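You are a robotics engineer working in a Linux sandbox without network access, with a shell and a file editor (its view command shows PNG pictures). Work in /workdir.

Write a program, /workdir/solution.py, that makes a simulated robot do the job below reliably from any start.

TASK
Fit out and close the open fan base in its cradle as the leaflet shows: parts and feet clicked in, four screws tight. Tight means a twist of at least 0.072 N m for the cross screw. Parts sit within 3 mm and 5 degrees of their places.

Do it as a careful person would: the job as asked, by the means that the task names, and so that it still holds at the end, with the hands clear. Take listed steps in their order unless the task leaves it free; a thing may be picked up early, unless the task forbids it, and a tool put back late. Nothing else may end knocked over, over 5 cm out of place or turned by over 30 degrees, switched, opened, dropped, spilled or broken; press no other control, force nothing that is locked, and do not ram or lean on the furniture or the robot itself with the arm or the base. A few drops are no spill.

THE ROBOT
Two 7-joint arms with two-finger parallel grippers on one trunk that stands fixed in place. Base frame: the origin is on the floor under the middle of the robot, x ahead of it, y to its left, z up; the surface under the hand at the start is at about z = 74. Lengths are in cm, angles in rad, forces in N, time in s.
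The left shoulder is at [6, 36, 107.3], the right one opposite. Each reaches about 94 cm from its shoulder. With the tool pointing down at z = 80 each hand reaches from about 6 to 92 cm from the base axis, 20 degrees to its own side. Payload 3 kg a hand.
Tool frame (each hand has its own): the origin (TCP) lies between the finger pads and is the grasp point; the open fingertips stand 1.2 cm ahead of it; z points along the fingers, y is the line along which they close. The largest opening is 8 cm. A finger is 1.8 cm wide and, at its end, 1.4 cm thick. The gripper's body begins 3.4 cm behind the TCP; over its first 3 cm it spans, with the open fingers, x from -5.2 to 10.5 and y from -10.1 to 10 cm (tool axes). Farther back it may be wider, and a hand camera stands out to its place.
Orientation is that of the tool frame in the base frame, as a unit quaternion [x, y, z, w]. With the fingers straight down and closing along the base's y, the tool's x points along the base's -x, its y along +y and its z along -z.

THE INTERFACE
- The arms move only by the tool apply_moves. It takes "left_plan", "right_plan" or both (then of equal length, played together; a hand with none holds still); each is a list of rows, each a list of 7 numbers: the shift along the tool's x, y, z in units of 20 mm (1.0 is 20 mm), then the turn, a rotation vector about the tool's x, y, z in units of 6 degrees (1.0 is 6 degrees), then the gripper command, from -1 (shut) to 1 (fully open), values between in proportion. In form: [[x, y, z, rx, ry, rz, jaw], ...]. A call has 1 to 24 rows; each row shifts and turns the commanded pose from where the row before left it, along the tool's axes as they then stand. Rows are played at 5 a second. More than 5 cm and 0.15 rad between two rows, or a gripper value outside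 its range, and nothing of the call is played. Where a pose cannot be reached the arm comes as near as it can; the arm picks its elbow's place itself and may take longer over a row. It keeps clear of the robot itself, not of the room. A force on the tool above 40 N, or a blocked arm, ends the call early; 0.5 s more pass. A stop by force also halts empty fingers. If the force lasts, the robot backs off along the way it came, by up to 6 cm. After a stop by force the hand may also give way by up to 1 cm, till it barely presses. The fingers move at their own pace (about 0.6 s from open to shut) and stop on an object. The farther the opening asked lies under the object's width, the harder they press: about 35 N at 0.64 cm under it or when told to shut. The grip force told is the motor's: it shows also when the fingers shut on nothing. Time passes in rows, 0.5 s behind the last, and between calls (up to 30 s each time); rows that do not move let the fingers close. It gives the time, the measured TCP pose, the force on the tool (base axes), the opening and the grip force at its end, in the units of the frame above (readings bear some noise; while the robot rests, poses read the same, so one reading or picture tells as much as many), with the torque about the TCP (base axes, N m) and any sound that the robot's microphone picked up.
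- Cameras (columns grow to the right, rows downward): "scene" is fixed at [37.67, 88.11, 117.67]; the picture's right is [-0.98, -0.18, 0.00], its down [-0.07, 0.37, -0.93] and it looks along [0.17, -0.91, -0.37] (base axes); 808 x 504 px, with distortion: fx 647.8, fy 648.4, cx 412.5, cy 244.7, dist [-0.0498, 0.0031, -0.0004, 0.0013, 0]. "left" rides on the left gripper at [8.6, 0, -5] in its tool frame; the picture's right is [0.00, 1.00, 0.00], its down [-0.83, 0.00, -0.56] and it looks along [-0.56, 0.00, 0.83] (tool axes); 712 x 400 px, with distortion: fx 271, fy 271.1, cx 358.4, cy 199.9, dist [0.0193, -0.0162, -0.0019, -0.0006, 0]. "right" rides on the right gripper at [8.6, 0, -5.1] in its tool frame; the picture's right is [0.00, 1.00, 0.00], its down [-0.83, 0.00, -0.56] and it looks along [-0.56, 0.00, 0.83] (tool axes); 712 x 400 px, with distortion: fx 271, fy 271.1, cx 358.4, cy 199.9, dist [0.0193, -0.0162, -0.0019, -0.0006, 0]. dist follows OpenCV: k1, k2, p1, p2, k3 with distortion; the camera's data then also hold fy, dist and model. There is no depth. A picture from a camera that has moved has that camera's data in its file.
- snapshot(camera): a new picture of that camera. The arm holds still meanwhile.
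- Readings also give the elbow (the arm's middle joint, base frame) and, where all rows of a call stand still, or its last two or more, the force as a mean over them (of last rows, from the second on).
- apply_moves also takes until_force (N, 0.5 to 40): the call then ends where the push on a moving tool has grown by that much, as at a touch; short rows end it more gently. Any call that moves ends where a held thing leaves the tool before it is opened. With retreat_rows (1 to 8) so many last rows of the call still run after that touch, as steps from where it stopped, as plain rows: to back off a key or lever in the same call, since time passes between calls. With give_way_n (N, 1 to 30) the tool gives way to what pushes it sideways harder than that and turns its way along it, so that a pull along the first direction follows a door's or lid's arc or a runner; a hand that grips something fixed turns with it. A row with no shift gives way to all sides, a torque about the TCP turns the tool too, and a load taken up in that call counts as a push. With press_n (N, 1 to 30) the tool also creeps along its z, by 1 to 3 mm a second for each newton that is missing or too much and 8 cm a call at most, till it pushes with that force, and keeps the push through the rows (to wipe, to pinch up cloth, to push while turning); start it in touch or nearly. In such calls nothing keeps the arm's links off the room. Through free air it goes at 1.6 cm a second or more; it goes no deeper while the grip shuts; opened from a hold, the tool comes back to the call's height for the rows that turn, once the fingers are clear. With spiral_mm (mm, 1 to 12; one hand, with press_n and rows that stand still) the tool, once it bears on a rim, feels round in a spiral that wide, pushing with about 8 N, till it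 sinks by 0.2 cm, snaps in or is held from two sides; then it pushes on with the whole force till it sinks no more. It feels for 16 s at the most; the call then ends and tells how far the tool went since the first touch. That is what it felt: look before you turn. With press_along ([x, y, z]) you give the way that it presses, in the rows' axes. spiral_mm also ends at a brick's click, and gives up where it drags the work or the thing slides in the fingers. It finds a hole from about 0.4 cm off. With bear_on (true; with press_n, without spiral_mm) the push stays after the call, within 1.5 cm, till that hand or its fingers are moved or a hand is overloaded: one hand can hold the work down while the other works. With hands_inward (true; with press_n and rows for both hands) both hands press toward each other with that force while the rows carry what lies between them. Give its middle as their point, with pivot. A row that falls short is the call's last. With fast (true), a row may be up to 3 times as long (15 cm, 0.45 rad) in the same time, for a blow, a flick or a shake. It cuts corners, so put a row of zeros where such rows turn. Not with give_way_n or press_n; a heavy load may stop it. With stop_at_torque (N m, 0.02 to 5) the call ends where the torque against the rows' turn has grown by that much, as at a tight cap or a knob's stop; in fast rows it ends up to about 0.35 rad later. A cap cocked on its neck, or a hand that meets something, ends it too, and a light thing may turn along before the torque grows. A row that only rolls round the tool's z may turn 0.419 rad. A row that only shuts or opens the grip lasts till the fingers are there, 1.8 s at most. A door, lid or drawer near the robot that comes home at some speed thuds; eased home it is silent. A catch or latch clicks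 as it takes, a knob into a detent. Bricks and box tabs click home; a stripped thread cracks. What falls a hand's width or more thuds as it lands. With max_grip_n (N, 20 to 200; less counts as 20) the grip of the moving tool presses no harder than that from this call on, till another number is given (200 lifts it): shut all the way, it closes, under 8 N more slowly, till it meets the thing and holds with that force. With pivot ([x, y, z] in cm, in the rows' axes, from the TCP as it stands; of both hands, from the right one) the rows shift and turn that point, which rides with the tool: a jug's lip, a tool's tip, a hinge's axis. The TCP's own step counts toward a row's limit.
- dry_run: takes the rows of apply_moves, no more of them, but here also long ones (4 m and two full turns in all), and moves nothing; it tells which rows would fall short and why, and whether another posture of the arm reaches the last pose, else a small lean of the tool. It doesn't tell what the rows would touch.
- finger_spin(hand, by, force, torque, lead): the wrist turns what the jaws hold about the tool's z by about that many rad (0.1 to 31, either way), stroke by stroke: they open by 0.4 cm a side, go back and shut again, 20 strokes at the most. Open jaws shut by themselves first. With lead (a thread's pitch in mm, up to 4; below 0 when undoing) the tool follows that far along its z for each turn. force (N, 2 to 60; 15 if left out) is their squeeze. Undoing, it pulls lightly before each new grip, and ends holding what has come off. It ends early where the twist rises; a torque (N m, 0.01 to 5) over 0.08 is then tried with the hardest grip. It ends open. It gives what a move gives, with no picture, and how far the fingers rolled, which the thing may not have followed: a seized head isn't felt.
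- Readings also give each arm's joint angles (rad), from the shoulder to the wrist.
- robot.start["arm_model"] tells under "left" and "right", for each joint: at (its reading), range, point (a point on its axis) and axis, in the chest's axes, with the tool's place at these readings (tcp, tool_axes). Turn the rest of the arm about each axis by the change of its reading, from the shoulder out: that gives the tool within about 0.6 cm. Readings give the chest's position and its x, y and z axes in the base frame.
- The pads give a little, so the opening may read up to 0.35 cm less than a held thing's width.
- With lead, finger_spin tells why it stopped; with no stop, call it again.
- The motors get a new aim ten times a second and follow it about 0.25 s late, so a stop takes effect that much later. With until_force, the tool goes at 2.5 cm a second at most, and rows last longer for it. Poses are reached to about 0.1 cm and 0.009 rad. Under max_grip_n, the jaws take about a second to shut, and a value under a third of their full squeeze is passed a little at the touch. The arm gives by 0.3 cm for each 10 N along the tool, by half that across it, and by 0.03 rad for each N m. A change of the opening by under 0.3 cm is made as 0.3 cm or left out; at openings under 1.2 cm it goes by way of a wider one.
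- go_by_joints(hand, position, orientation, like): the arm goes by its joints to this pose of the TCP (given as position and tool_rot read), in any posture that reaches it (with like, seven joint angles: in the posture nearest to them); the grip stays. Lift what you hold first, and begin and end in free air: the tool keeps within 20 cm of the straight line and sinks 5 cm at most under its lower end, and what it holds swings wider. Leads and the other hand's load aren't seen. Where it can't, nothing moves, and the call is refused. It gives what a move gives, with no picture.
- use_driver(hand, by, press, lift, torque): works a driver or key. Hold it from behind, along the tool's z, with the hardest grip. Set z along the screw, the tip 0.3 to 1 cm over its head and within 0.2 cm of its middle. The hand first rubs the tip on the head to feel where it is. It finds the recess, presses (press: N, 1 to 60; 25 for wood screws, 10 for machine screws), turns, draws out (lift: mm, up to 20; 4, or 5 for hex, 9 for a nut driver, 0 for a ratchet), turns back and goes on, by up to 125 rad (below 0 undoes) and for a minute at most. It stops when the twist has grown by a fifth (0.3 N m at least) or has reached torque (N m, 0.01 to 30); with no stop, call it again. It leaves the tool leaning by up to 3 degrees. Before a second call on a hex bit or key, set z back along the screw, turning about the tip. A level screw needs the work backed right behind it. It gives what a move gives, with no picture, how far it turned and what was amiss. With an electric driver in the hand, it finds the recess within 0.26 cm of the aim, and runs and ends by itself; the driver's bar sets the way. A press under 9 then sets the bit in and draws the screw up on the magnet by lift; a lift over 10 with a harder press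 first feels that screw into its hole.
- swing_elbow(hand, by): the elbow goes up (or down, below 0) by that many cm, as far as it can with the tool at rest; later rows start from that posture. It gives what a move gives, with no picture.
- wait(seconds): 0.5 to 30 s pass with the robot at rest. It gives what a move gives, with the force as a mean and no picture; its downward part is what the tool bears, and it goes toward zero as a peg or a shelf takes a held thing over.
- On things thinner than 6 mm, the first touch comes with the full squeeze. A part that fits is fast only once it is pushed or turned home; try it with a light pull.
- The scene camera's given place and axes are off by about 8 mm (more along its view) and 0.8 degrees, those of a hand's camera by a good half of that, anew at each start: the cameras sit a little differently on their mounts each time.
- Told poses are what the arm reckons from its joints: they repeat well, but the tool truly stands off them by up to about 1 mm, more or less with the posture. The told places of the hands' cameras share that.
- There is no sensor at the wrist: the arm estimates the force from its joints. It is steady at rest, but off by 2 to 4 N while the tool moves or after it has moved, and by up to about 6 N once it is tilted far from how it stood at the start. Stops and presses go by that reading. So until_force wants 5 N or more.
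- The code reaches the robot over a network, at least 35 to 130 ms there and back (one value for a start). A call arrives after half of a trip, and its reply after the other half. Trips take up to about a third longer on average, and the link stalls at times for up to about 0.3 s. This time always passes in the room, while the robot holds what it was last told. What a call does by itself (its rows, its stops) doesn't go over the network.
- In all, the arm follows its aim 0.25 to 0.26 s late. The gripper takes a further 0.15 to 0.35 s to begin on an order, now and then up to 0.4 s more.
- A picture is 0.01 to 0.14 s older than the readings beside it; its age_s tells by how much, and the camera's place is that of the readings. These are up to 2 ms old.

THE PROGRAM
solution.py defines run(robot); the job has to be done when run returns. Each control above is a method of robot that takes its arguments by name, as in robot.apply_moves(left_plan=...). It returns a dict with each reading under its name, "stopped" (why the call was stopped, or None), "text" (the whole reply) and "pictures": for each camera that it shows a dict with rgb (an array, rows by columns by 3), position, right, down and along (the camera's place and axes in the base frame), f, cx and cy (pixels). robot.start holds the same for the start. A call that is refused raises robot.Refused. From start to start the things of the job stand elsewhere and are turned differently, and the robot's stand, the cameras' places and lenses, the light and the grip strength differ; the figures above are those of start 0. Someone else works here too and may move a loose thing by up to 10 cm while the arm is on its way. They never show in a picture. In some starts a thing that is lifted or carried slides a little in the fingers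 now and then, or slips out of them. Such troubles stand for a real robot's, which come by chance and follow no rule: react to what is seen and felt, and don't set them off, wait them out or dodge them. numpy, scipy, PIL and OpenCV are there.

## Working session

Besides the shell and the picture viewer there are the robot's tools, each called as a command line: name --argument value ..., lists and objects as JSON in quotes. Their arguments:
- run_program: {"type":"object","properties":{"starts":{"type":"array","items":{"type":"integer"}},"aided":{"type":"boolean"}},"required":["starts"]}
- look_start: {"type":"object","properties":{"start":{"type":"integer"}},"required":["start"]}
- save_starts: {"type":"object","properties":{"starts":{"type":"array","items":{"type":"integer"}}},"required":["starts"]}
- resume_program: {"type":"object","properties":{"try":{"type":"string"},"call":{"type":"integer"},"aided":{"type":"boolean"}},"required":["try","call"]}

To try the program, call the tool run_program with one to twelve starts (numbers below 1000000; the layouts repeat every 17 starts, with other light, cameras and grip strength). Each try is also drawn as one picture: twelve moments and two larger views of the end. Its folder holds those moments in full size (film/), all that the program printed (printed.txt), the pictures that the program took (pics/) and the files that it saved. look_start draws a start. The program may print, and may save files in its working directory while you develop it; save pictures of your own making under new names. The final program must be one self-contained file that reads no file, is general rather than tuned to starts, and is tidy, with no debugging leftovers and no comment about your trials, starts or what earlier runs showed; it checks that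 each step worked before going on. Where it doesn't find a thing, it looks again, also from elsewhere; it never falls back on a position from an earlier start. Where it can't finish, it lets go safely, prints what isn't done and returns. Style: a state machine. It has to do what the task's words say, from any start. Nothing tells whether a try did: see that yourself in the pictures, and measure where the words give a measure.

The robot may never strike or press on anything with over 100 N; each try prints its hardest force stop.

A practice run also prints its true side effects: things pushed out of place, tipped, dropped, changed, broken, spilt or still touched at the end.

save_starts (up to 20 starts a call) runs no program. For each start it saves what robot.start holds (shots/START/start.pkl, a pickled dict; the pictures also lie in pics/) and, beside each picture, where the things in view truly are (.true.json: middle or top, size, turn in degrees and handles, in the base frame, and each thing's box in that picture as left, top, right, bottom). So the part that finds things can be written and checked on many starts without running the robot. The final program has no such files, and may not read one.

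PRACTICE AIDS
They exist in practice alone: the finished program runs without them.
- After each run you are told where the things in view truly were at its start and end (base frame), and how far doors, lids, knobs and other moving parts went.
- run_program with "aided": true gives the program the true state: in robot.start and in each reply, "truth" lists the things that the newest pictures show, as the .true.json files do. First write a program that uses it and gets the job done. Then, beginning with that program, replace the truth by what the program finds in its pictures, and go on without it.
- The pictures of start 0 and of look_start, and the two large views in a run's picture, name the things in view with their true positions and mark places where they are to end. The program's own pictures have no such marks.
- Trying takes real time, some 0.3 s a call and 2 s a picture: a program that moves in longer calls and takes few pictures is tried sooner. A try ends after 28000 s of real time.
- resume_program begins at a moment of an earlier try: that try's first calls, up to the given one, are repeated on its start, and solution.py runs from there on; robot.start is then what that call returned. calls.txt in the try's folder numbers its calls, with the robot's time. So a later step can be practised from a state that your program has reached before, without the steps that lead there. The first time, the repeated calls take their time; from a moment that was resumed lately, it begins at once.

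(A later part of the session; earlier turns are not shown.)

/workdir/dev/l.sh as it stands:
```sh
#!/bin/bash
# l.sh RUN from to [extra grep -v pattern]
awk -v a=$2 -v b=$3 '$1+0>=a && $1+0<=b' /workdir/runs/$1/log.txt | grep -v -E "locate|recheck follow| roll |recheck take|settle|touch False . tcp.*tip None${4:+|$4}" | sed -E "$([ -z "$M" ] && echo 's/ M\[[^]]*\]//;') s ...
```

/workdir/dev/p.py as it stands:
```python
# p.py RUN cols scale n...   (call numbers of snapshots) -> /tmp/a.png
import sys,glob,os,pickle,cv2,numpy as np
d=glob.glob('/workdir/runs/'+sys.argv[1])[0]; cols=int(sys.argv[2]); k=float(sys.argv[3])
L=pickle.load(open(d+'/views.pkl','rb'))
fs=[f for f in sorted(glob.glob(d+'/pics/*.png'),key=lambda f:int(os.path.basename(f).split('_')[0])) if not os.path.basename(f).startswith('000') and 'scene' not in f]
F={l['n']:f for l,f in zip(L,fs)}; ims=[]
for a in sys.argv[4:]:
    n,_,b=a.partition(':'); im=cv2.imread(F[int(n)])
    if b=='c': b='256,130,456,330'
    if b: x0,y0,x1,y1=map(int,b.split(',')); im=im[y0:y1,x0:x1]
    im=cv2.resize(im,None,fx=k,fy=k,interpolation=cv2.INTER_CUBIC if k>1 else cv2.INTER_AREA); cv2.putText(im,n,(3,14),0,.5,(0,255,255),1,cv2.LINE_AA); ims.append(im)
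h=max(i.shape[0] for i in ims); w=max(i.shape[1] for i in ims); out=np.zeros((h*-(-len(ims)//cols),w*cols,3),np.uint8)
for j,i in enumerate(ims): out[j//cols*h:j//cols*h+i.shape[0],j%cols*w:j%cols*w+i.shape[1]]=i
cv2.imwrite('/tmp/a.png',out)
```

```bash
cd /workdir/dev; n=$(grep -m1 take_driver ../runs/028_start8/log.txt | cut -d' ' -f1); ./l.sh 028_start8 $n $((n+42)) "press|elbow" | cut -c1-190; echo; n=$(grep -m1 take_driver ../runs/028_start1/log.txt | cut -d' ' -f1); ./l.sh 028_start1 $n $((n+135)) "press|elbow| base " | cut -c1-150
```

```text
545 STATE take_driver cpu 100
551 inspect screwdriver True [68.95 -33.68 75.37] r[-59.8 -0.2 86.6] tilt 87
551 plan take_driver r cost 5.3 lean -87 spin 90 pick [63.51 -36.85 76.05] [30. -0. -0.] open 4.4 hold [-6.29 0. 0.63] -> [66.5 -25.2 75.9] [75. -87. 0.] tilt 0
560 took screwdriver 3.25 [-6.3 0. 0.55] z[87. -0.]
560 STATE tighten cpu 102
562 load 0.83 [-6.3 0. 0.55] z[87. -0.] -> [-6.29 0.03 0.57] z[87.2 -0.] 
564 touch True r tcp [66.68 -24.9 93.98] tip [66.44 -25.17 76.47] F[3.2 1.4 5.7] w3.25
577 STATE tighten cpu 102
579 load 0.44 [-0.04 0.03 6.6] z[0. -0.] -> [-3.27 -0.07 5.95] z[40.2 -0.] SLID
579 STATE tighten cpu 102
582 load 0.62 [-3.27 -0.07 5.95] z[40.2 -0.] -> [-3.36 0.02 5.87] z[40. 0.1] 
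584 touch False r tcp [66.8 -23.98 92.78] tip [66.45 -25.18 74.93] F[3.5 0.9 1.6] w3.23
584 TROUBLE the screwdriver did not meet the holder ['r tcp [66.8 -23.98 92.78] tip [66.45 -25.18 74.93] F[3.5 0.9 1.6] w3.23']
585 STATE tighten cpu 103
587 load 0.64 [-3.36 0.02 5.87] z[40. 0.1] -> [-3.36 0.02 5.87] z[40. 0.1] 

626 STATE take_driver cpu 110
632 inspect screwdriver True [60.86 -39.53 75.35] r[-76.8 0.4 86.4] tilt 86
632 plan take_driver r cost 5.9 lean -90 spin 90 pick [54.76 -40.97 76.05] [13. -4. 0.] open 4.4 hold [-6.3 0. 0.3] -> [61.5 -30.2 75.9] [60. -90. 0.]
641 took screwdriver 3.28 [-6.23 0. 0.17] z[90. 0.]
641 STATE tighten cpu 112
644 load 0.83 [-6.23 0. 0.17] z[90. 0.] -> [-6.22 0.04 0.2] z[90.3 0.] 
646 touch True r tcp [61.83 -30.14 93.79] tip [61.56 -30.31 76.37] F[1.9 -1.1 1.] w3.28
660 STATE tighten cpu 112
662 load -0.04 [-0.08 0.04 6.52] z[0. 0.] -> [0.01 -0.1 6.53] z[0.1 -0.1] 
662 recheck tighten [662] screwdriver -0.01 d [0.3 0.36 0.] [0.31 0.26 6.53] r[-90. 0. -179.7]
662 recheck find_head [662] screw head 0.58 d [0.09 0.02 -0.] [56.73 1.38 79.42] r[-1.2 0. -0.]
667 touch False r tcp [56.26 1.56 96.95] tip [56.67 1.36 79.22] F[-1.4 1.4 0.7] w3.17
695 STATE tighten cpu 112
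697 load 0.46 [0.31 0.26 6.53] z[0.3 0.] -> [-2.99 0.09 4.83] z[39.6 -0.3] SLID
697 STATE tighten cpu 113
699 load 0.54 [-2.99 0.09 4.83] z[39.6 -0.3] -> [-3.03 0.11 4.8] z[39.5 -0.3] 
701 touch False r tcp [61.92 -29.71 91.65] tip [61.49 -30.24 74.82] F[1.1 -1.1 1.7] w3.13
701 TROUBLE the screwdriver did not meet the holder ['r tcp [61.92 -29.71 91.65] tip [61.49 -30.24 74.82] F[1.1 -1.1 1.7] w3.13']
702 STATE tighten cpu 113
704 load 0.53 [-3.03 0.11 4.8] z[39.5 -0.3] -> [-3.02 0.04 4.81] z[39.5 -0.3] 
706 touch False r tcp [62.05 -29.6 91.67] tip [61.6 -30.17 74.84] F[0.7 1.8 0.8] w3.13
706 TROUBLE the screwdriver did not meet the holder ['r tcp [62.05 -29.6 91.67] tip [61.6 -30.17 74.84] F[0.7 1.8 0.8] w3.13']
707 STATE tighten cpu 113
709 load 0.52 [-3.02 0.04 4.81] z[39.5 -0.3] -> [-3.01 0.05 4.81] z[39.4 -0.3] 
711 touch False r tcp [62.01 -29.6 91.67] tip [61.55 -30.24 74.84] F[-0.4 0.3 0.7] w3.13
711 TROUBLE the screwdriver did not meet the holder ['r tcp [62.01 -29.6 91.67] tip [61.55 -30.24 74.84] F[-0.4 0.3 0.7] w3.13']
712 STATE tighten cpu 113
714 load 0.52 [-3.01 0.05 4.81] z[39.4 -0.3] -> [-3.02 0.04 4.81] z[39.5 -0.4] 
716 touch True r tcp [61.96 -29.65 93.31] tip [61.51 -30.17 76.48] F[-1.1 0.5 -0.4] w3.13
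723 STATE tighten cpu 114
725 load 0.01 [0.54 0.04 5.7] z[0. -0.4] -> [0.62 -0.12 5.7] z[0.2 -0.5] 
725 recheck tighten [725] screwdriver 0.05 d [0.36 0.5 0.] [0.99 0.38 5.7] r[-90.2 -2. -179.1]
725 recheck find_head [725] screw head 0.74 d [-0.02 0.02 0.] [60.7 -18.43 79.42] r[-1.5 -0. -0.]
730 touch False r tcp [59.63 -18.22 96.15] tip [60.71 -18.49 79.26] F[0.6 0. -0.8] w3.13
749 STATE tighten cpu 114
751 load 0.50 [0.99 0.38 5.7] z[0.9 -2.] -> [-3. 0.24 4.91] z[40.9 -2.2] SLID
751 STATE tighten cpu 114
754 load 0.49 [-3. 0.24 4.91] z[40.9 -2.2] -> [-3.04 0.2 4.88] z[40.8 -2.3] 
756 touch False r tcp [62.49 -29.58 92.01] tip [61.51 -30.14 75.14] F[1.4 0. 0.4] w3.17
756 TROUBLE the screwdriver did not meet the holder ['r tcp [62.49 -29.58 92.01] tip [61.51 -30.14 75.14] F[1.4 0. 0.4] w3.17']
757 STATE tighten cpu 115
759 load 0.47 [-3.04 0.2 4.88] z[40.8 -2.3] -> [-3.01 0.25 4.9] z[40.8 -2.2] 
761 touch False r tcp [62.66 -29.77 91.87] tip [61.64 -30.19 74.99] F[2.2 1.3 0.9] w3.17
761 TROUBLE the screwdriver did not meet the holder ['r tcp [62.66 -29.77 91.87] tip [61.64 -30.19 74.99] F[2.2 1.3 0.9] w3.17']
```

```bash
cd /workdir/dev; for r in 8 6; do n=$(grep -m1 "took screwdriver" ../runs/028_start$r/log.txt | cut -d' ' -f1); M=1 ./l.sh 028_start$r $((n-9)) $((n+20)) "elbow" | sed -E 's/ tip \[[^]]*\]//; s/None r //' | cut -c1-170; done; python p.py 028_start8 3 .6 562 579 582
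```

```text
551 inspect screwdriver True [68.95 -33.68 75.37] r[-59.8 -0.2 86.6] tilt 87
551 plan take_driver r cost 5.3 lean -87 spin 90 pick [63.51 -36.85 76.05] [30. -0. -0.] open 4.4 hold [-6.29 0. 0.63] -> [66.5 -25.2 75.9] [75. -87. 0.] tilt 0
560 took screwdriver 3.25 [-6.3 0. 0.55] z[87. -0.]
560 STATE tighten cpu 102
562 load 0.83 [-6.3 0. 0.55] z[87. -0.] -> [-6.29 0.03 0.57] z[87.2 -0.] 
564 touch True r tcp [66.68 -24.9 93.98] F[3.2 1.4 5.7] M[0.27 -0.47 -0.33] w3.25
565 press tcp [66.68 -24.9 93.98] F[2.9 1.5 8.3] M[0.25 -0.41 -0.34] w3.25
566 press tcp [66.67 -24.92 93.86] F[2.3 0.1 7.4] M[0.24 -0.43 -0.36] w3.25
567 press tcp [66.61 -24.87 93.6] F[1.4 -0.9 3.3] M[0.24 -0.19 -0.29] w3.25
568 press tcp [66.64 -24.91 93.26] F[2.1 1.7 2.] M[0.17 -0.15 -0.17] w3.25
569 press tcp [66.66 -24.87 92.89] F[1.8 1.2 1.4] M[0.15 -0.11 -0.23] w3.25
570 press tcp [66.72 -24.87 92.42] F[2.4 0.8 0.8] M[-0.08 -0.07 -0.15] w3.25
571 press tcp [66.67 -24.86 91.9] F[2. 0.3 -0.2] M[0.02 -0.02 -0.31] w3.23
572 press tcp [66.67 -24.87 91.22] F[1.5 -0.3 0.9] M[0.13 0.06 -0.2] w3.23
573 press tcp [66.64 -24.85 90.33] F[1. 0. 1.4] M[0.14 0.11 -0.01] w3.23
574 press tcp [66.67 -24.82 89.49] F[4.2 0.9 -0.1] M[-0.07 0.31 -0.05] w3.23
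575 press tcp [66.69 -24.84 88.31] F[2.5 -0.9 0.8] M[0.23 0.34 0.17] w3.23
576 press tcp [66.74 -24.7 87.24] F[1.1 -0.4 0.2] M[0.09 0.05 -0.11] w3.23
577 STATE tighten cpu 102
579 load 0.44 [-0.04 0.03 6.6] z[0. -0.] -> [-3.27 -0.07 5.95] z[40.2 -0.] SLID
579 STATE tighten cpu 102
546 inspect screwdriver True [73.26 -36.74 75.31] r[-83.8 0.4 86.5] tilt 86
546 plan take_driver r cost 8.5 lean -84 spin 90 pick [66.99 -37.43 76.] [6. 2. 0.] open 3.8 hold [-6.27 -0. 0.96] -> [61.6 -30.2 75.9] [-45. -84. 0.] tilt 0
555 took screwdriver 3.27 [-6.26 -0. 0.83] z[84. 0.]
555 STATE tighten cpu 112
557 load 0.81 [-6.26 -0. 0.83] z[84. 0.] -> [-6.35 0. 0.53] z[86.9 0.1] SLID
559 touch True r tcp [61.69 -30.19 93.89] F[1. 3.6 -2.4] M[0.2 0.56 0.36] w3.20
560 press tcp [61.65 -30.16 93.88] F[1.6 3.2 8.3] M[0.15 0.6 0.33] w3.20
561 press tcp [61.56 -30.11 93.91] F[-0.4 2.9 6.6] M[0.44 0.92 0.3] w3.15
562 press tcp [61.59 -30.11 93.93] F[0.5 4.1 8.4] M[0.31 0.66 0.18] w3.15
563 press tcp [61.61 -30.09 93.94] F[0.9 3. 7.8] M[0.18 0.55 0.17] w3.15
564 press tcp [61.58 -30.12 93.94] F[0.5 3.4 6.6] M[0.35 0.63 0.19] w3.15
565 press tcp [61.57 -30.1 93.94] F[0.7 4.4 5.7] M[0.43 0.46 -0.01] w3.15
566 press tcp [61.61 -30.06 93.92] F[0. 2.8 6.5] M[0.15 0.51 0.09] w3.15
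567 press tcp [61.59 -30.04 93.92] F[-1.7 2.9 6.6] M[0.09 0.52 0.16] w3.15
568 press tcp [61.6 -30.11 93.86] F[-0.7 2.4 6.9] M[0.19 0.45 0.06] w3.15
569 press tcp [61.53 -30.05 93.83] F[-1.6 4.4 5.7] M[-0.07 0.34 0.09] w3.15
570 press tcp [61.51 -30.02 93.8] F[-0.6 4. 6.9] M[-0.05 0.45 0.03] w3.15
571 press tcp [61.48 -29.95 93.75] F[-0.9 3.5 7.3] M[0.03 0.33 0.06] w3.15
572 STATE tighten cpu 112
575 load 0.74 [-0.11 0. 6.65] z[0. 0.1] -> [-0.23 -0.01 6.64] z[-0.9 -0.] 
575 recheck tighten [575] screwdriver 0.70 d [0.11 -0.01 -0.] [-0.12 -0.01 6.64] r[-90. -0.2 178.2]
575 base [575] 3 [58.89 -8.86] -2.1
575 recheck find_head [575] screw head 0.56 d [0.07 0.03 -0.] [56.82 1.37 79.42] r[-2.1 0. -0.]
```

View /tmp/a.png

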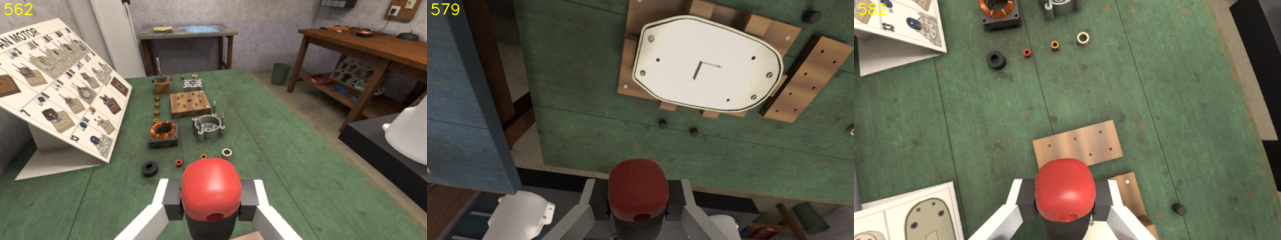

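```bash
cd /workdir; wc -l dev/src/*; ls runs | tail -30
```

```text
  103 dev/src/00_head.py
   48 dev/src/10_shapes.py
   88 dev/src/12_models.py
  180 dev/src/20_see.py
   67 dev/src/22_spots.py
   55 dev/src/24_fit.py
  127 dev/src/26_find.py
  298 dev/src/30_arm.py
   62 dev/src/40_plan.py
  138 dev/src/42_grasp.py
  254 dev/src/50_hands.py
  343 dev/src/60_job.py
 1763 total
021_start15
021_start16
021_start2
021_start5
021_start7
021_start8
021_start9
022_start0
022_start10
022_start13
022_start5
023_start10
023_start13
023_start14
023_start6
024_start10
025_start10
025_start13
025_start14
026_start13
026_start14
027_start14
028_start0
028_start1
028_start2
028_start3
028_start4
028_start6
028_start7
028_start8
```

```bash
cd /workdir/dev/src; cat 00_head* 30_arm* 40_plan*
```

```text
"""Fits out and closes the fan base: three parts, the plate, four screws, three feet.

Lengths are in cm and angles in degrees. The file has five layers: the shapes of the things,
seeing, moving, planning, and the state machine that does the job.
"""
import collections
import contextlib
import copy

import cv2
import numpy as np
from scipy.optimize import least_squares
from scipy.spatial import ConvexHull
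from scipy.spatial.transform import Rotation

# ---------------------------------------------------------------------------------- geometry

UP = np.array([0.0, 0.0, 1.0])


def unit(v):
    return v / np.maximum(np.linalg.norm(v, axis=-1, keepdims=True), 1e-9)


def dot(a, b):
    return np.sum(a * b, axis=-1)


def wrap(angle, period=360.0):
    return (angle + period / 2) % period - period / 2


def heading(v):
    return np.degrees(np.arctan2(v[..., 1], v[..., 0]))


def apart(a, b):
    """The level distance between two points."""
    return np.linalg.norm((np.asarray(a) - b)[..., :2], axis=-1)


def at_height(point, z):
    return np.array([point[0], point[1], z])


def rot(axes, *angles):
    return Rotation.from_euler(axes, angles, degrees=True).as_matrix().reshape(3, 3)


def ring(radius, z, count=32):
    a = np.arange(count) * 2 * np.pi / count
    return np.c_[radius * np.cos(a), radius * np.sin(a), np.full(count, z)]


def lattice(*axes):
    """All combinations of the given values, one a row."""
    return np.stack(np.meshgrid(*axes, indexing='ij'), -1).reshape(-1, len(axes)).astype(float)


def span(low, high, step):
    return np.linspace(low, high, int(np.ceil(abs(high - low) / step - 1e-6)) + 1)


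class Pose:
    """A rigid placement. Calling it carries points from its own frame to the outer one."""

    def __init__(self, p=(0, 0, 0), R=None):
        self.p = np.array(p, float)
        self.R = np.eye(3) if R is None else R

    @classmethod
    def level(cls, x, y, yaw, z=0.0):
        return cls((x, y, z), rot('Z', yaw))

    def __call__(self, points):
        return np.asarray(points, float) @ self.R.T + self.p

    def __matmul__(self, other):
        return Pose(self(other.p), self.R @ other.R)

    def inv(self):
        return Pose(-self.p @ self.R, self.R.T)

    def moved(self, shift=(0, 0, 0), turn=(0, 0, 0)):
        """Shifted, and turned about its own origin by a rotation vector (outer axes, rad)."""
        return Pose(self.p + shift, cv2.Rodrigues(np.array(turn, float))[0] @ self.R)

    @property
    def yaw(self):
        return heading(self.R[:, 0])

    @property
    def tilt(self):
        return np.degrees(np.arccos(np.clip(self.R[2, 2], -1, 1)))


class Trouble(Exception):
    """A step did not work; it may be tried again."""


class Slip(Trouble):
    """A hand has lost its load."""


# ---------------------------------------------------------------------------------- moving

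def hand_rot(angles):
    """The tool's axes for (yaw, pitch, roll). All zero: fingers down, camera toward the robot.

    A positive pitch lowers the camera's side of the hand.
    """
    turn = Rotation.from_euler('ZYX', np.asarray(angles, float) * [1, -1, 1], degrees=True)
    return turn.as_matrix() * [-1, 1, -1]


def hand_angles(R, near_yaw):
    a = Rotation.from_matrix(R * [-1, 1, -1]).as_euler('ZYX', degrees=True) * [1, -1, 1]
    a[..., 0] = near_yaw + wrap(a[..., 0] - near_yaw)
    return a


def finger_points(width):
    """Points on the fingers' outside, in the tool frame."""
    across = span(-0.9, 0.9, 0.6)
    one = np.vstack([lattice(across, span(0, 1.45, 0.5), [1.2]), lattice([-0.9, 0.9], [0, 1.5], [0.4, -0.6]),
                     lattice([-1, 0, 1], [2.1], [-1.6]), lattice([-1, 0, 1], [2.7], [-2.8])]) + [0, width / 2, 0]
    return np.vstack([one, one * [1, -1, 1]])


HAND_POINTS = np.vstack([
    lattice([-1.8, 0, 1.8], span(-10.1, 10.1, 1.5), [-3.4]),       # palm
    lattice([-3.2, 3.2], span(-10.1, 10.1, 3), [-8]),
    lattice([-3.4, -5.3], [-2, 0, 2], [-4.4]),                     # box behind the palm
    lattice([4, 6.5], [-2.3, 0, 2.3], [-5]),                       # camera on its bracket
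    lattice([8.5, 10.5], [-2.3, 0, 2.3], [-3.5]),
    lattice([11.8], [-2.3, 2.3], [-5.6]),
    ring(4.6, -12, 8), ring(6, -18, 8), ring(6, -26, 8)])          # wrist


class Ground:
    """Heights of all that stands on the bench, on a grid round the cradle."""
    CELL = 0.1
    CORNER = np.array([-45.0, -75.0])
    SIZE = (950, 1350)
    MARGINS = (0.1, 0.5, 1.2)

    def __init__(self, cradle, closed=False, solids=()):
        self.to_cradle = cradle.inv()
        heights = np.full(self.SIZE, TABLE, np.float32)
        x = self.CORNER[0] + self.CELL * np.arange(self.SIZE[0])[:, None]
        y = self.CORNER[1] + self.CELL * np.arange(self.SIZE[1])[None, :]
        for edge, low, high in LEAFLETS:
            heights += np.clip((x - edge) * 1.5, 0, 28) * ((low < y) & (y < high))
        self.paint(heights, FIXTURES + [PLATE_EDGE + PLATE_TOP * UP if closed else HOLLOW])
        solids = sorted(map(self.to_cradle, solids), key=lambda points: points[:, 2].max())
        heights = np.maximum(heights, self.paint(np.zeros_like(heights), solids))
        sizes = [2 * round(m / self.CELL) + 1 for m in self.MARGINS]
        self.maps = [cv2.dilate(heights, cv2.getStructuringElement(cv2.MORPH_ELLIPSE, (n, n))) for n in sizes]

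    def paint(self, heights, solids):
        for points in solids:
            hull = cv2.convexHull(np.round((points[:, 1::-1] - self.CORNER[::-1]) / self.CELL).astype(np.int32))
            cv2.fillConvexPoly(heights, hull, float(points[:, 2].max()))
        return heights

    def gap(self, points, margin=0):
        """How high the points are above what is under them, widened by one of the MARGINS."""
        cell = np.round((self.to_cradle(points)[..., :2] - self.CORNER) / self.CELL).astype(int)
        cell = np.clip(cell, 0, np.array(self.SIZE) - 1)
        return points[..., 2] - self.maps[margin][cell[..., 0], cell[..., 1]]

    def clearance(self, points, pos, R, margin):
        return self.gap(points @ np.swapaxes(R, -1, -2) + pos[..., None, :], margin).min(-1)

    def room(self, pos, angles, width, margin=0):
        """Free height under a hand; its body is given a wider berth than its fingers."""
        R = hand_rot(angles)
        return np.minimum(self.clearance(finger_points(width), pos, R, margin),
                          self.clearance(HAND_POINTS, pos, R, min(margin + 1, 2)) - 0.2)


class Arm:
    """One arm. It keeps the commanded pose, since the robot takes steps from that."""
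    UPPER, FORE, WRIST, FLANGE = 32.66, 39.28, 8.8, 20.7
    REACH = 71.0

    def __init__(self, robot, side):
        self.robot, self.side = robot, side
        self.sign = 1 if side == 'left' else -1
        model = robot.start['arm_model'][side]
        self.shoulder = np.add(robot.start['chest position'], model['point'][0])
        self.twist_range = np.sort(self.sign * np.degrees(model['range'][6]))
        self.reply = robot.start
        self.angles = np.zeros(3)
        self.jaw = 8.0
        self.parked = False
        self.heard = ''                        # the sounds since it last went to touch something
        self.cradle = None                     # the cradle's place as this arm reckons it
        self.pick = None                       # its last grasp
        self.load = None                       # the thing in the hand, with its pose in the tool frame
        self.mount = Pose()                    # how the camera sits off its told place
        self.gain = np.ones(3, np.float32)     # the camera's colour balance
        self.skew = robot.start['pictures'][side]['position'] - self.tool(CAMERA.p)
        self.sync()

    def read(self, name):
        return np.array(self.reply[f'{self.side}_{name}'], float)

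    @property
    def tool(self):
        return Pose(self.read('position'), Rotation.from_quat(self.read('tool_rot')).as_matrix())

    @property
    def width(self):
        return float(self.read('width'))

    def sync(self):
        self.pos, self.angles = self.tool.p, hand_angles(self.tool.R, self.angles[0])

    def posture(self, pos, angles):
        """Spare reach (cm), spare turn of the last joint, wrist bend and wrist centre."""
        R = hand_rot(angles)
        z = R[..., 2]
        flange = pos - self.FLANGE * z
        forearm = unit((flange - self.shoulder) * [1, 1, 0])
        for _ in range(3):
            back = -unit(forearm - z * dot(forearm, z)[..., None])
            wrist = flange + self.WRIST * back
            line = wrist - self.shoulder
            length = np.linalg.norm(line, axis=-1)
            cosine = (length ** 2 + self.FORE ** 2 - self.UPPER ** 2) / (2 * length * self.FORE)
            slope = np.arcsin(line[..., 2] / length) - np.arccos(np.clip(cosine, -1, 1)) - 0.212
            forearm = unit(line * [1, 1, 0]) * np.cos(slope)[..., None] + UP * np.sin(slope)[..., None]
        rough = np.asarray(angles)[..., 0] - heading(line)
        twist = rough + wrap(np.degrees(np.arctan2(dot(back, R[..., 1]), dot(back, R[..., 0]))) - rough)
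        spare = np.minimum(twist - self.twist_range[0], self.twist_range[1] - twist)
        bend = np.degrees(np.arccos(np.clip(dot(forearm, z), -1, 1)))
        downward = dot(unit(np.cross(forearm, z)), unit(np.cross(UP, forearm))) > -0.45
        return np.minimum(self.REACH - length, length - 24), spare, np.where(downward, bend, -bend), wrist

    def reaches(self, pos, angles, spare_turn=8):
        reach, turn, bend, wrist = self.posture(pos, angles)
        return (reach > 0) & (turn > spare_turn) & (bend > 10) & (wrist[..., 2] > TABLE + 11)

    def unwound(self, pos, angles):
        """The same orientation, with the yaw counted so that the last joint can take it."""
        middle = heading(pos - self.shoulder) + self.twist_range.mean()
        angles = np.array(angles, float)
        angles[..., 0] = middle + wrap(angles[..., 0] - middle)
        return angles

    def placing(self, tip):
        """The pose of the hand that brings the lower tip of its load to a pose."""
        tool = tip @ (self.load.pose @ Pose(self.load.shape.tip)).inv()
        return tool.p, self.unwound(tool.p, hand_angles(tool.R, 0))

    @property
    def tip(self):
        return self.tool(self.load.pose(self.load.shape.tip))

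    def tip_is_at(self, height):
        self.load.pose = self.load.pose.moved(self.tool.R[2] * (height - self.tip[2]))

    @property
    def lean(self):
        """The pitch of the hand at which its load stands upright."""
        axis = self.load.pose.R[:, 2]
        return np.degrees(np.arctan2(-axis[0], -axis[2]))

    def play(self, rows, **options):
        """Plays rows of (shift in cm, turn in degrees, opening in cm). True if none was cut short."""
        rows = np.array(rows, float) / [2, 2, 2, 6, 6, 6, 4] - [0, 0, 0, 0, 0, 0, 1]
        for first in range(0, len(rows), 24):
            plan = {self.side + '_plan': rows[first:first + 24].tolist()}
            self.reply = self.robot.apply_moves(**plan, **options)
            self.heard += ''.join(line for line in self.reply['text'].splitlines() if 'heard' in line)
            if self.load and ('left the tool' in (self.reply['stopped'] or '') or self.width < 0.25):
                self.sync()
                raise Slip(f'the {self.load.shape.name} slipped from the fingers')
            if self.reply['stopped'] or 'out of reach' in self.reply['text']:
                return False
        return True

    def rows(self, path, step=4.5):
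        """Rows that lead through the poses (position, angles) of a path."""
        rows, last = [], np.r_[self.pos, self.angles]
        for pos, angles in path:
            goal = np.r_[pos, angles]
            count = max(np.linalg.norm(goal[:3] - last[:3]) / step, np.linalg.norm(goal[3:] - last[3:]) / 8, 1)
            poses = np.linspace(last, goal, int(np.ceil(count)) + 1)
            R = hand_rot(poses[:, 3:])
            shifts = np.einsum('nij,ni->nj', R[:-1], np.diff(poses[:, :3], axis=0))
            turns = Rotation.from_matrix(R[:-1].transpose(0, 2, 1) @ R[1:]).as_rotvec(degrees=True)
            rows += [[*shift, *turn, self.jaw] for shift, turn in zip(shifts, turns)]
            last = goal
        return rows

    def follow(self, path, step=4.5, opening=0.0):
        """Goes along a path. The fingers take a new opening after its first leg and before its last."""
        rows = self.rows(path, step)
        if opening and opening != self.jaw:
            first, last = len(self.rows(path[:1], step)), len(self.rows(path[:-1], step))
            rows[last:last] = [[0] * 7] * (first + 6 - last)
            rows[first:] = [row[:6] + [opening] for row in rows[first:]]
            self.jaw = opening
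        if not self.play(rows):
            self.sync()
            raise Trouble(f"the {self.side} arm stopped: {self.reply['stopped'] or 'out of reach'}")
        self.pos, self.angles = (np.array(v, float) for v in path[-1])

    def go(self, pos, angles=None, step=4.5):
        self.follow([(pos, self.angles if angles is None else angles)], step)

    def rise(self, height, step=4.5):
        """Goes straight up, and takes up the commanded pose anew if pressing has shifted it."""
        self.go(self.pos + height * UP, step=step)
        off = Rotation.from_matrix(self.tool.R.T @ hand_rot(self.angles)).magnitude()
        if np.linalg.norm(self.tool.p - self.pos) > 0.2 or off > 0.012:
            self.sync()

    def settle(self, pos, angles):
        """Goes to a pose nearby, and mends what the arm misses it by."""
        for _ in range(4):
            self.go(pos, angles, step=1.0)
            off = Rotation.from_matrix(self.tool.R.T @ hand_rot(angles)).magnitude()
            if np.linalg.norm(self.tool.p - pos) < 0.05 and off < 0.004:
                return
            self.sync()

    def touch(self, depth, force=6):
        """Goes down till it meets something, by some depth at most. True if it did."""
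        goal, self.heard = self.pos - depth * UP, ''
        self.play(self.rows([(goal, self.angles)], step=0.15), until_force=force)
        self.pos = goal
        if self.reply['stopped']:
            self.sync()
        return bool(self.reply['stopped'])

    def press(self, force, count, turn=(0, 0, 0), **options):
        """Presses straight down through some rows that may turn the tool."""
        self.play([[0, 0, 0, *turn, self.jaw]] * count, press_n=force, press_along=(-self.tool.R[2]).tolist(), **options)
        self.sync()

    def push_home(self):
        """Presses the load into its seat and eases off again. True if it clicked."""
        for force in (26, 30):
            self.press(force, 8)
            clicked = 'snap' in self.heard or 'click' in self.heard
            if clicked:
                break
        self.press(3, 4)
        return clicked

    def roll(self, turn):
        """Turns the upright hand about its own axis, clockwise as seen from above."""
        steps = np.diff(span(0, turn, 22.1))
        if len(steps) and not self.play([[0, 0, 0, 0, 0, step, self.jaw] for step in steps]):
            self.sync()
            raise Trouble(f'the {self.side} wrist stopped')
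        self.angles = self.angles - [turn, 0, 0]

    def grip(self, opening):
        self.jaw = opening
        self.play([[0, 0, 0, 0, 0, 0, opening]] * 2)

    def raise_elbow(self):
        with contextlib.suppress(self.robot.Refused):
            self.reply = self.robot.swing_elbow(hand=self.side, by=30)
            self.sync()

    def route(self, ground, pos, angles, opening, via=()):
        """A path to a pose that arches over what is in the way and stays within reach. A load is kept low."""
        corners = np.array([self.pos, *via, pos], float)
        if self.load:
            corners[:, 2] = corners[:, 2].min()
        lengths = np.r_[0, np.cumsum(np.linalg.norm(np.diff(corners, axis=0), axis=1) + 1e-6)]
        turn = np.subtract(angles, self.angles)
        t = np.linspace(0, 1, int(max(lengths[-1] / (2.5 if self.load else 4), np.linalg.norm(turn) / 7.5)) + 2)
        points = np.column_stack([np.interp(t * lengths[-1], lengths, c) for c in corners.T])
        points[[0, -1]] = self.pos, pos
        turns = self.angles + t[:, None] * turn
        inner = np.minimum(t, 1 - t)
        if abs(turn[0]) > 40:
            turns[:, 1:] *= np.clip(1 - inner / 0.35, 0, 1)[:, None]
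        berth = np.clip(0.25 * lengths[-1] + 0.04 * np.abs(turn).sum(), 0.3, 1.6)
        for _ in range(3):
            needed = np.pad(points[:, 2] + berth - self.headroom(ground, points, turns, opening), 1, mode='edge')
            points[:, 2] = np.max([points[:, 2], needed[:-2], needed[1:-1], needed[2:]], axis=0)
            short = np.maximum(0, -self.posture(points, turns)[0]) * (inner > 0) * (apart(points, self.shoulder) > 50)
            points -= unit((points - self.shoulder) * [1, 1, 0]) * short[:, None]
        return list(zip(points, turns)) + [(pos, angles)]

    def headroom(self, ground, pos, angles, opening):
        free = np.min([ground.room(pos, angles, width, 2) for width in span(self.width, opening or self.width, 3)], axis=0)
        if self.load:
            free = np.minimum(free, ground.clearance(self.load.pose(self.load.shape.points), pos, hand_rot(angles), 2))
        return free

    def shoot(self):
        return View(self.robot.snapshot(camera=self.side)['pictures'][self.side], self)


# ---------------------------------------------------------------------------------- planning

# Camera stations round the cradle: x, y, height above the bench, the hand's yaw and pitch.
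TOURS = {'left': [(-22, 13, 27, 0, -15), (-12, 1, 22, 0, 0), (1, 2, 27, 55, -8),
                  (0, 13, 22, -90, -10), (16, 9, 23, -180, -25), (4, 0, 20, -180, -30)],
         'right': [(-22, -17, 27, 0, -15), (-12, -6, 22, 0, 0), (3, -14, 27, -65, -12),
                   (0, -17, 22, 90, -10), (16, -11, 23, 180, -25), (4, -4, 20, 180, -30)]}

# Where a thing stands in close looks: degrees right and down in the picture, and its distance.
CLOSE_LOOKS = np.array([(0, -23, 12), (30, 2, 14), (-30, 2, 14)], float)


def within_reach(arm, pos, angles):
    """The position, drawn toward the shoulder as far as need be."""
    for _ in range(3):
        pos = pos - unit((pos - arm.shoulder) * [1, 1, 0]) * max(0, -arm.posture(pos, angles)[0])
    return pos


def station(arm, frame, x, y, height, yaw, pitch):
    angles = np.array([frame.yaw + yaw, pitch, 0])
    return within_reach(arm, frame([x, y, TABLE + height]) - hand_rot(angles) @ CAMERA.p, angles), angles


def sight_line(angles, right, down):
    """The direction in which the camera sees what stands so many degrees off the picture's middle."""
    return hand_rot(angles) @ CAMERA.R @ unit(np.r_[np.tan(np.radians([right, down])), 1])


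def plan_looks(arm, ground, point, zoom, avoid_yaws):
    """Hand poses for close looks at a point from several sides: (cost, arm, positions, angles)."""
    angles = lattice(span(-240, 240, 15), [0, -15, -30], [0])
    rays = np.stack([sight_line(angles, right, down) for right, down, _ in CLOSE_LOOKS], axis=1)
    pos = point - rays * CLOSE_LOOKS[:, 2:] * zoom - hand_rot(angles)[:, None] @ CAMERA.p
    cost = np.abs(angles[:, 0] - arm.angles[0]) / 120 - angles[:, 1] / 30 + 1.5 * arm.parked
    for i in range(len(CLOSE_LOOKS)):
        for _ in range(3):
            back = np.maximum(0, 1 - ground.room(pos[:, i], angles, 8, 2)) / -rays[:, i, 2]
            pos[:, i] -= rays[:, i] * back[:, None]
            cost += back / 3
        sight = point - rays[:, i, None] * span(2, 10, 0.5)[:, None]
        cost += 3 * (ground.gap(sight - UP, 1).min(1) < 0)
        cost[~arm.reaches(pos[:, i], angles) | (ground.room(pos[:, i], angles, 8, 2) < 0.5)] = np.inf
    for yaw in avoid_yaws:
        cost += 6 * (np.abs(wrap(angles[:, 0] - yaw)) < 80)
    best = cost.argmin()
    return cost[best], arm, pos[best], angles[best]



def detour(cradle, start, goal):
    """Corners of a way that keeps a load beside the cradle for as long as it can."""
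    start, goal = cradle.inv()([start, goal])
    corners = lattice([-13, 13], [-18, 18, start[1], goal[1]], [start[2]])
    ways = [[]] + [[a] for a in corners] + [[a, b] for a in corners for b in corners]

    def cost(way):
        legs = np.linspace([start, *way], [*way, goal], 40)
        over = np.all(np.abs(legs[..., :2]) < (9.5, 15), axis=-1).mean(0)
        return apart(legs[0], legs[-1]) @ (1 + 3 * over) + 2 * len(way)
    return [cradle(corner) for corner in min(ways, key=cost)]
```

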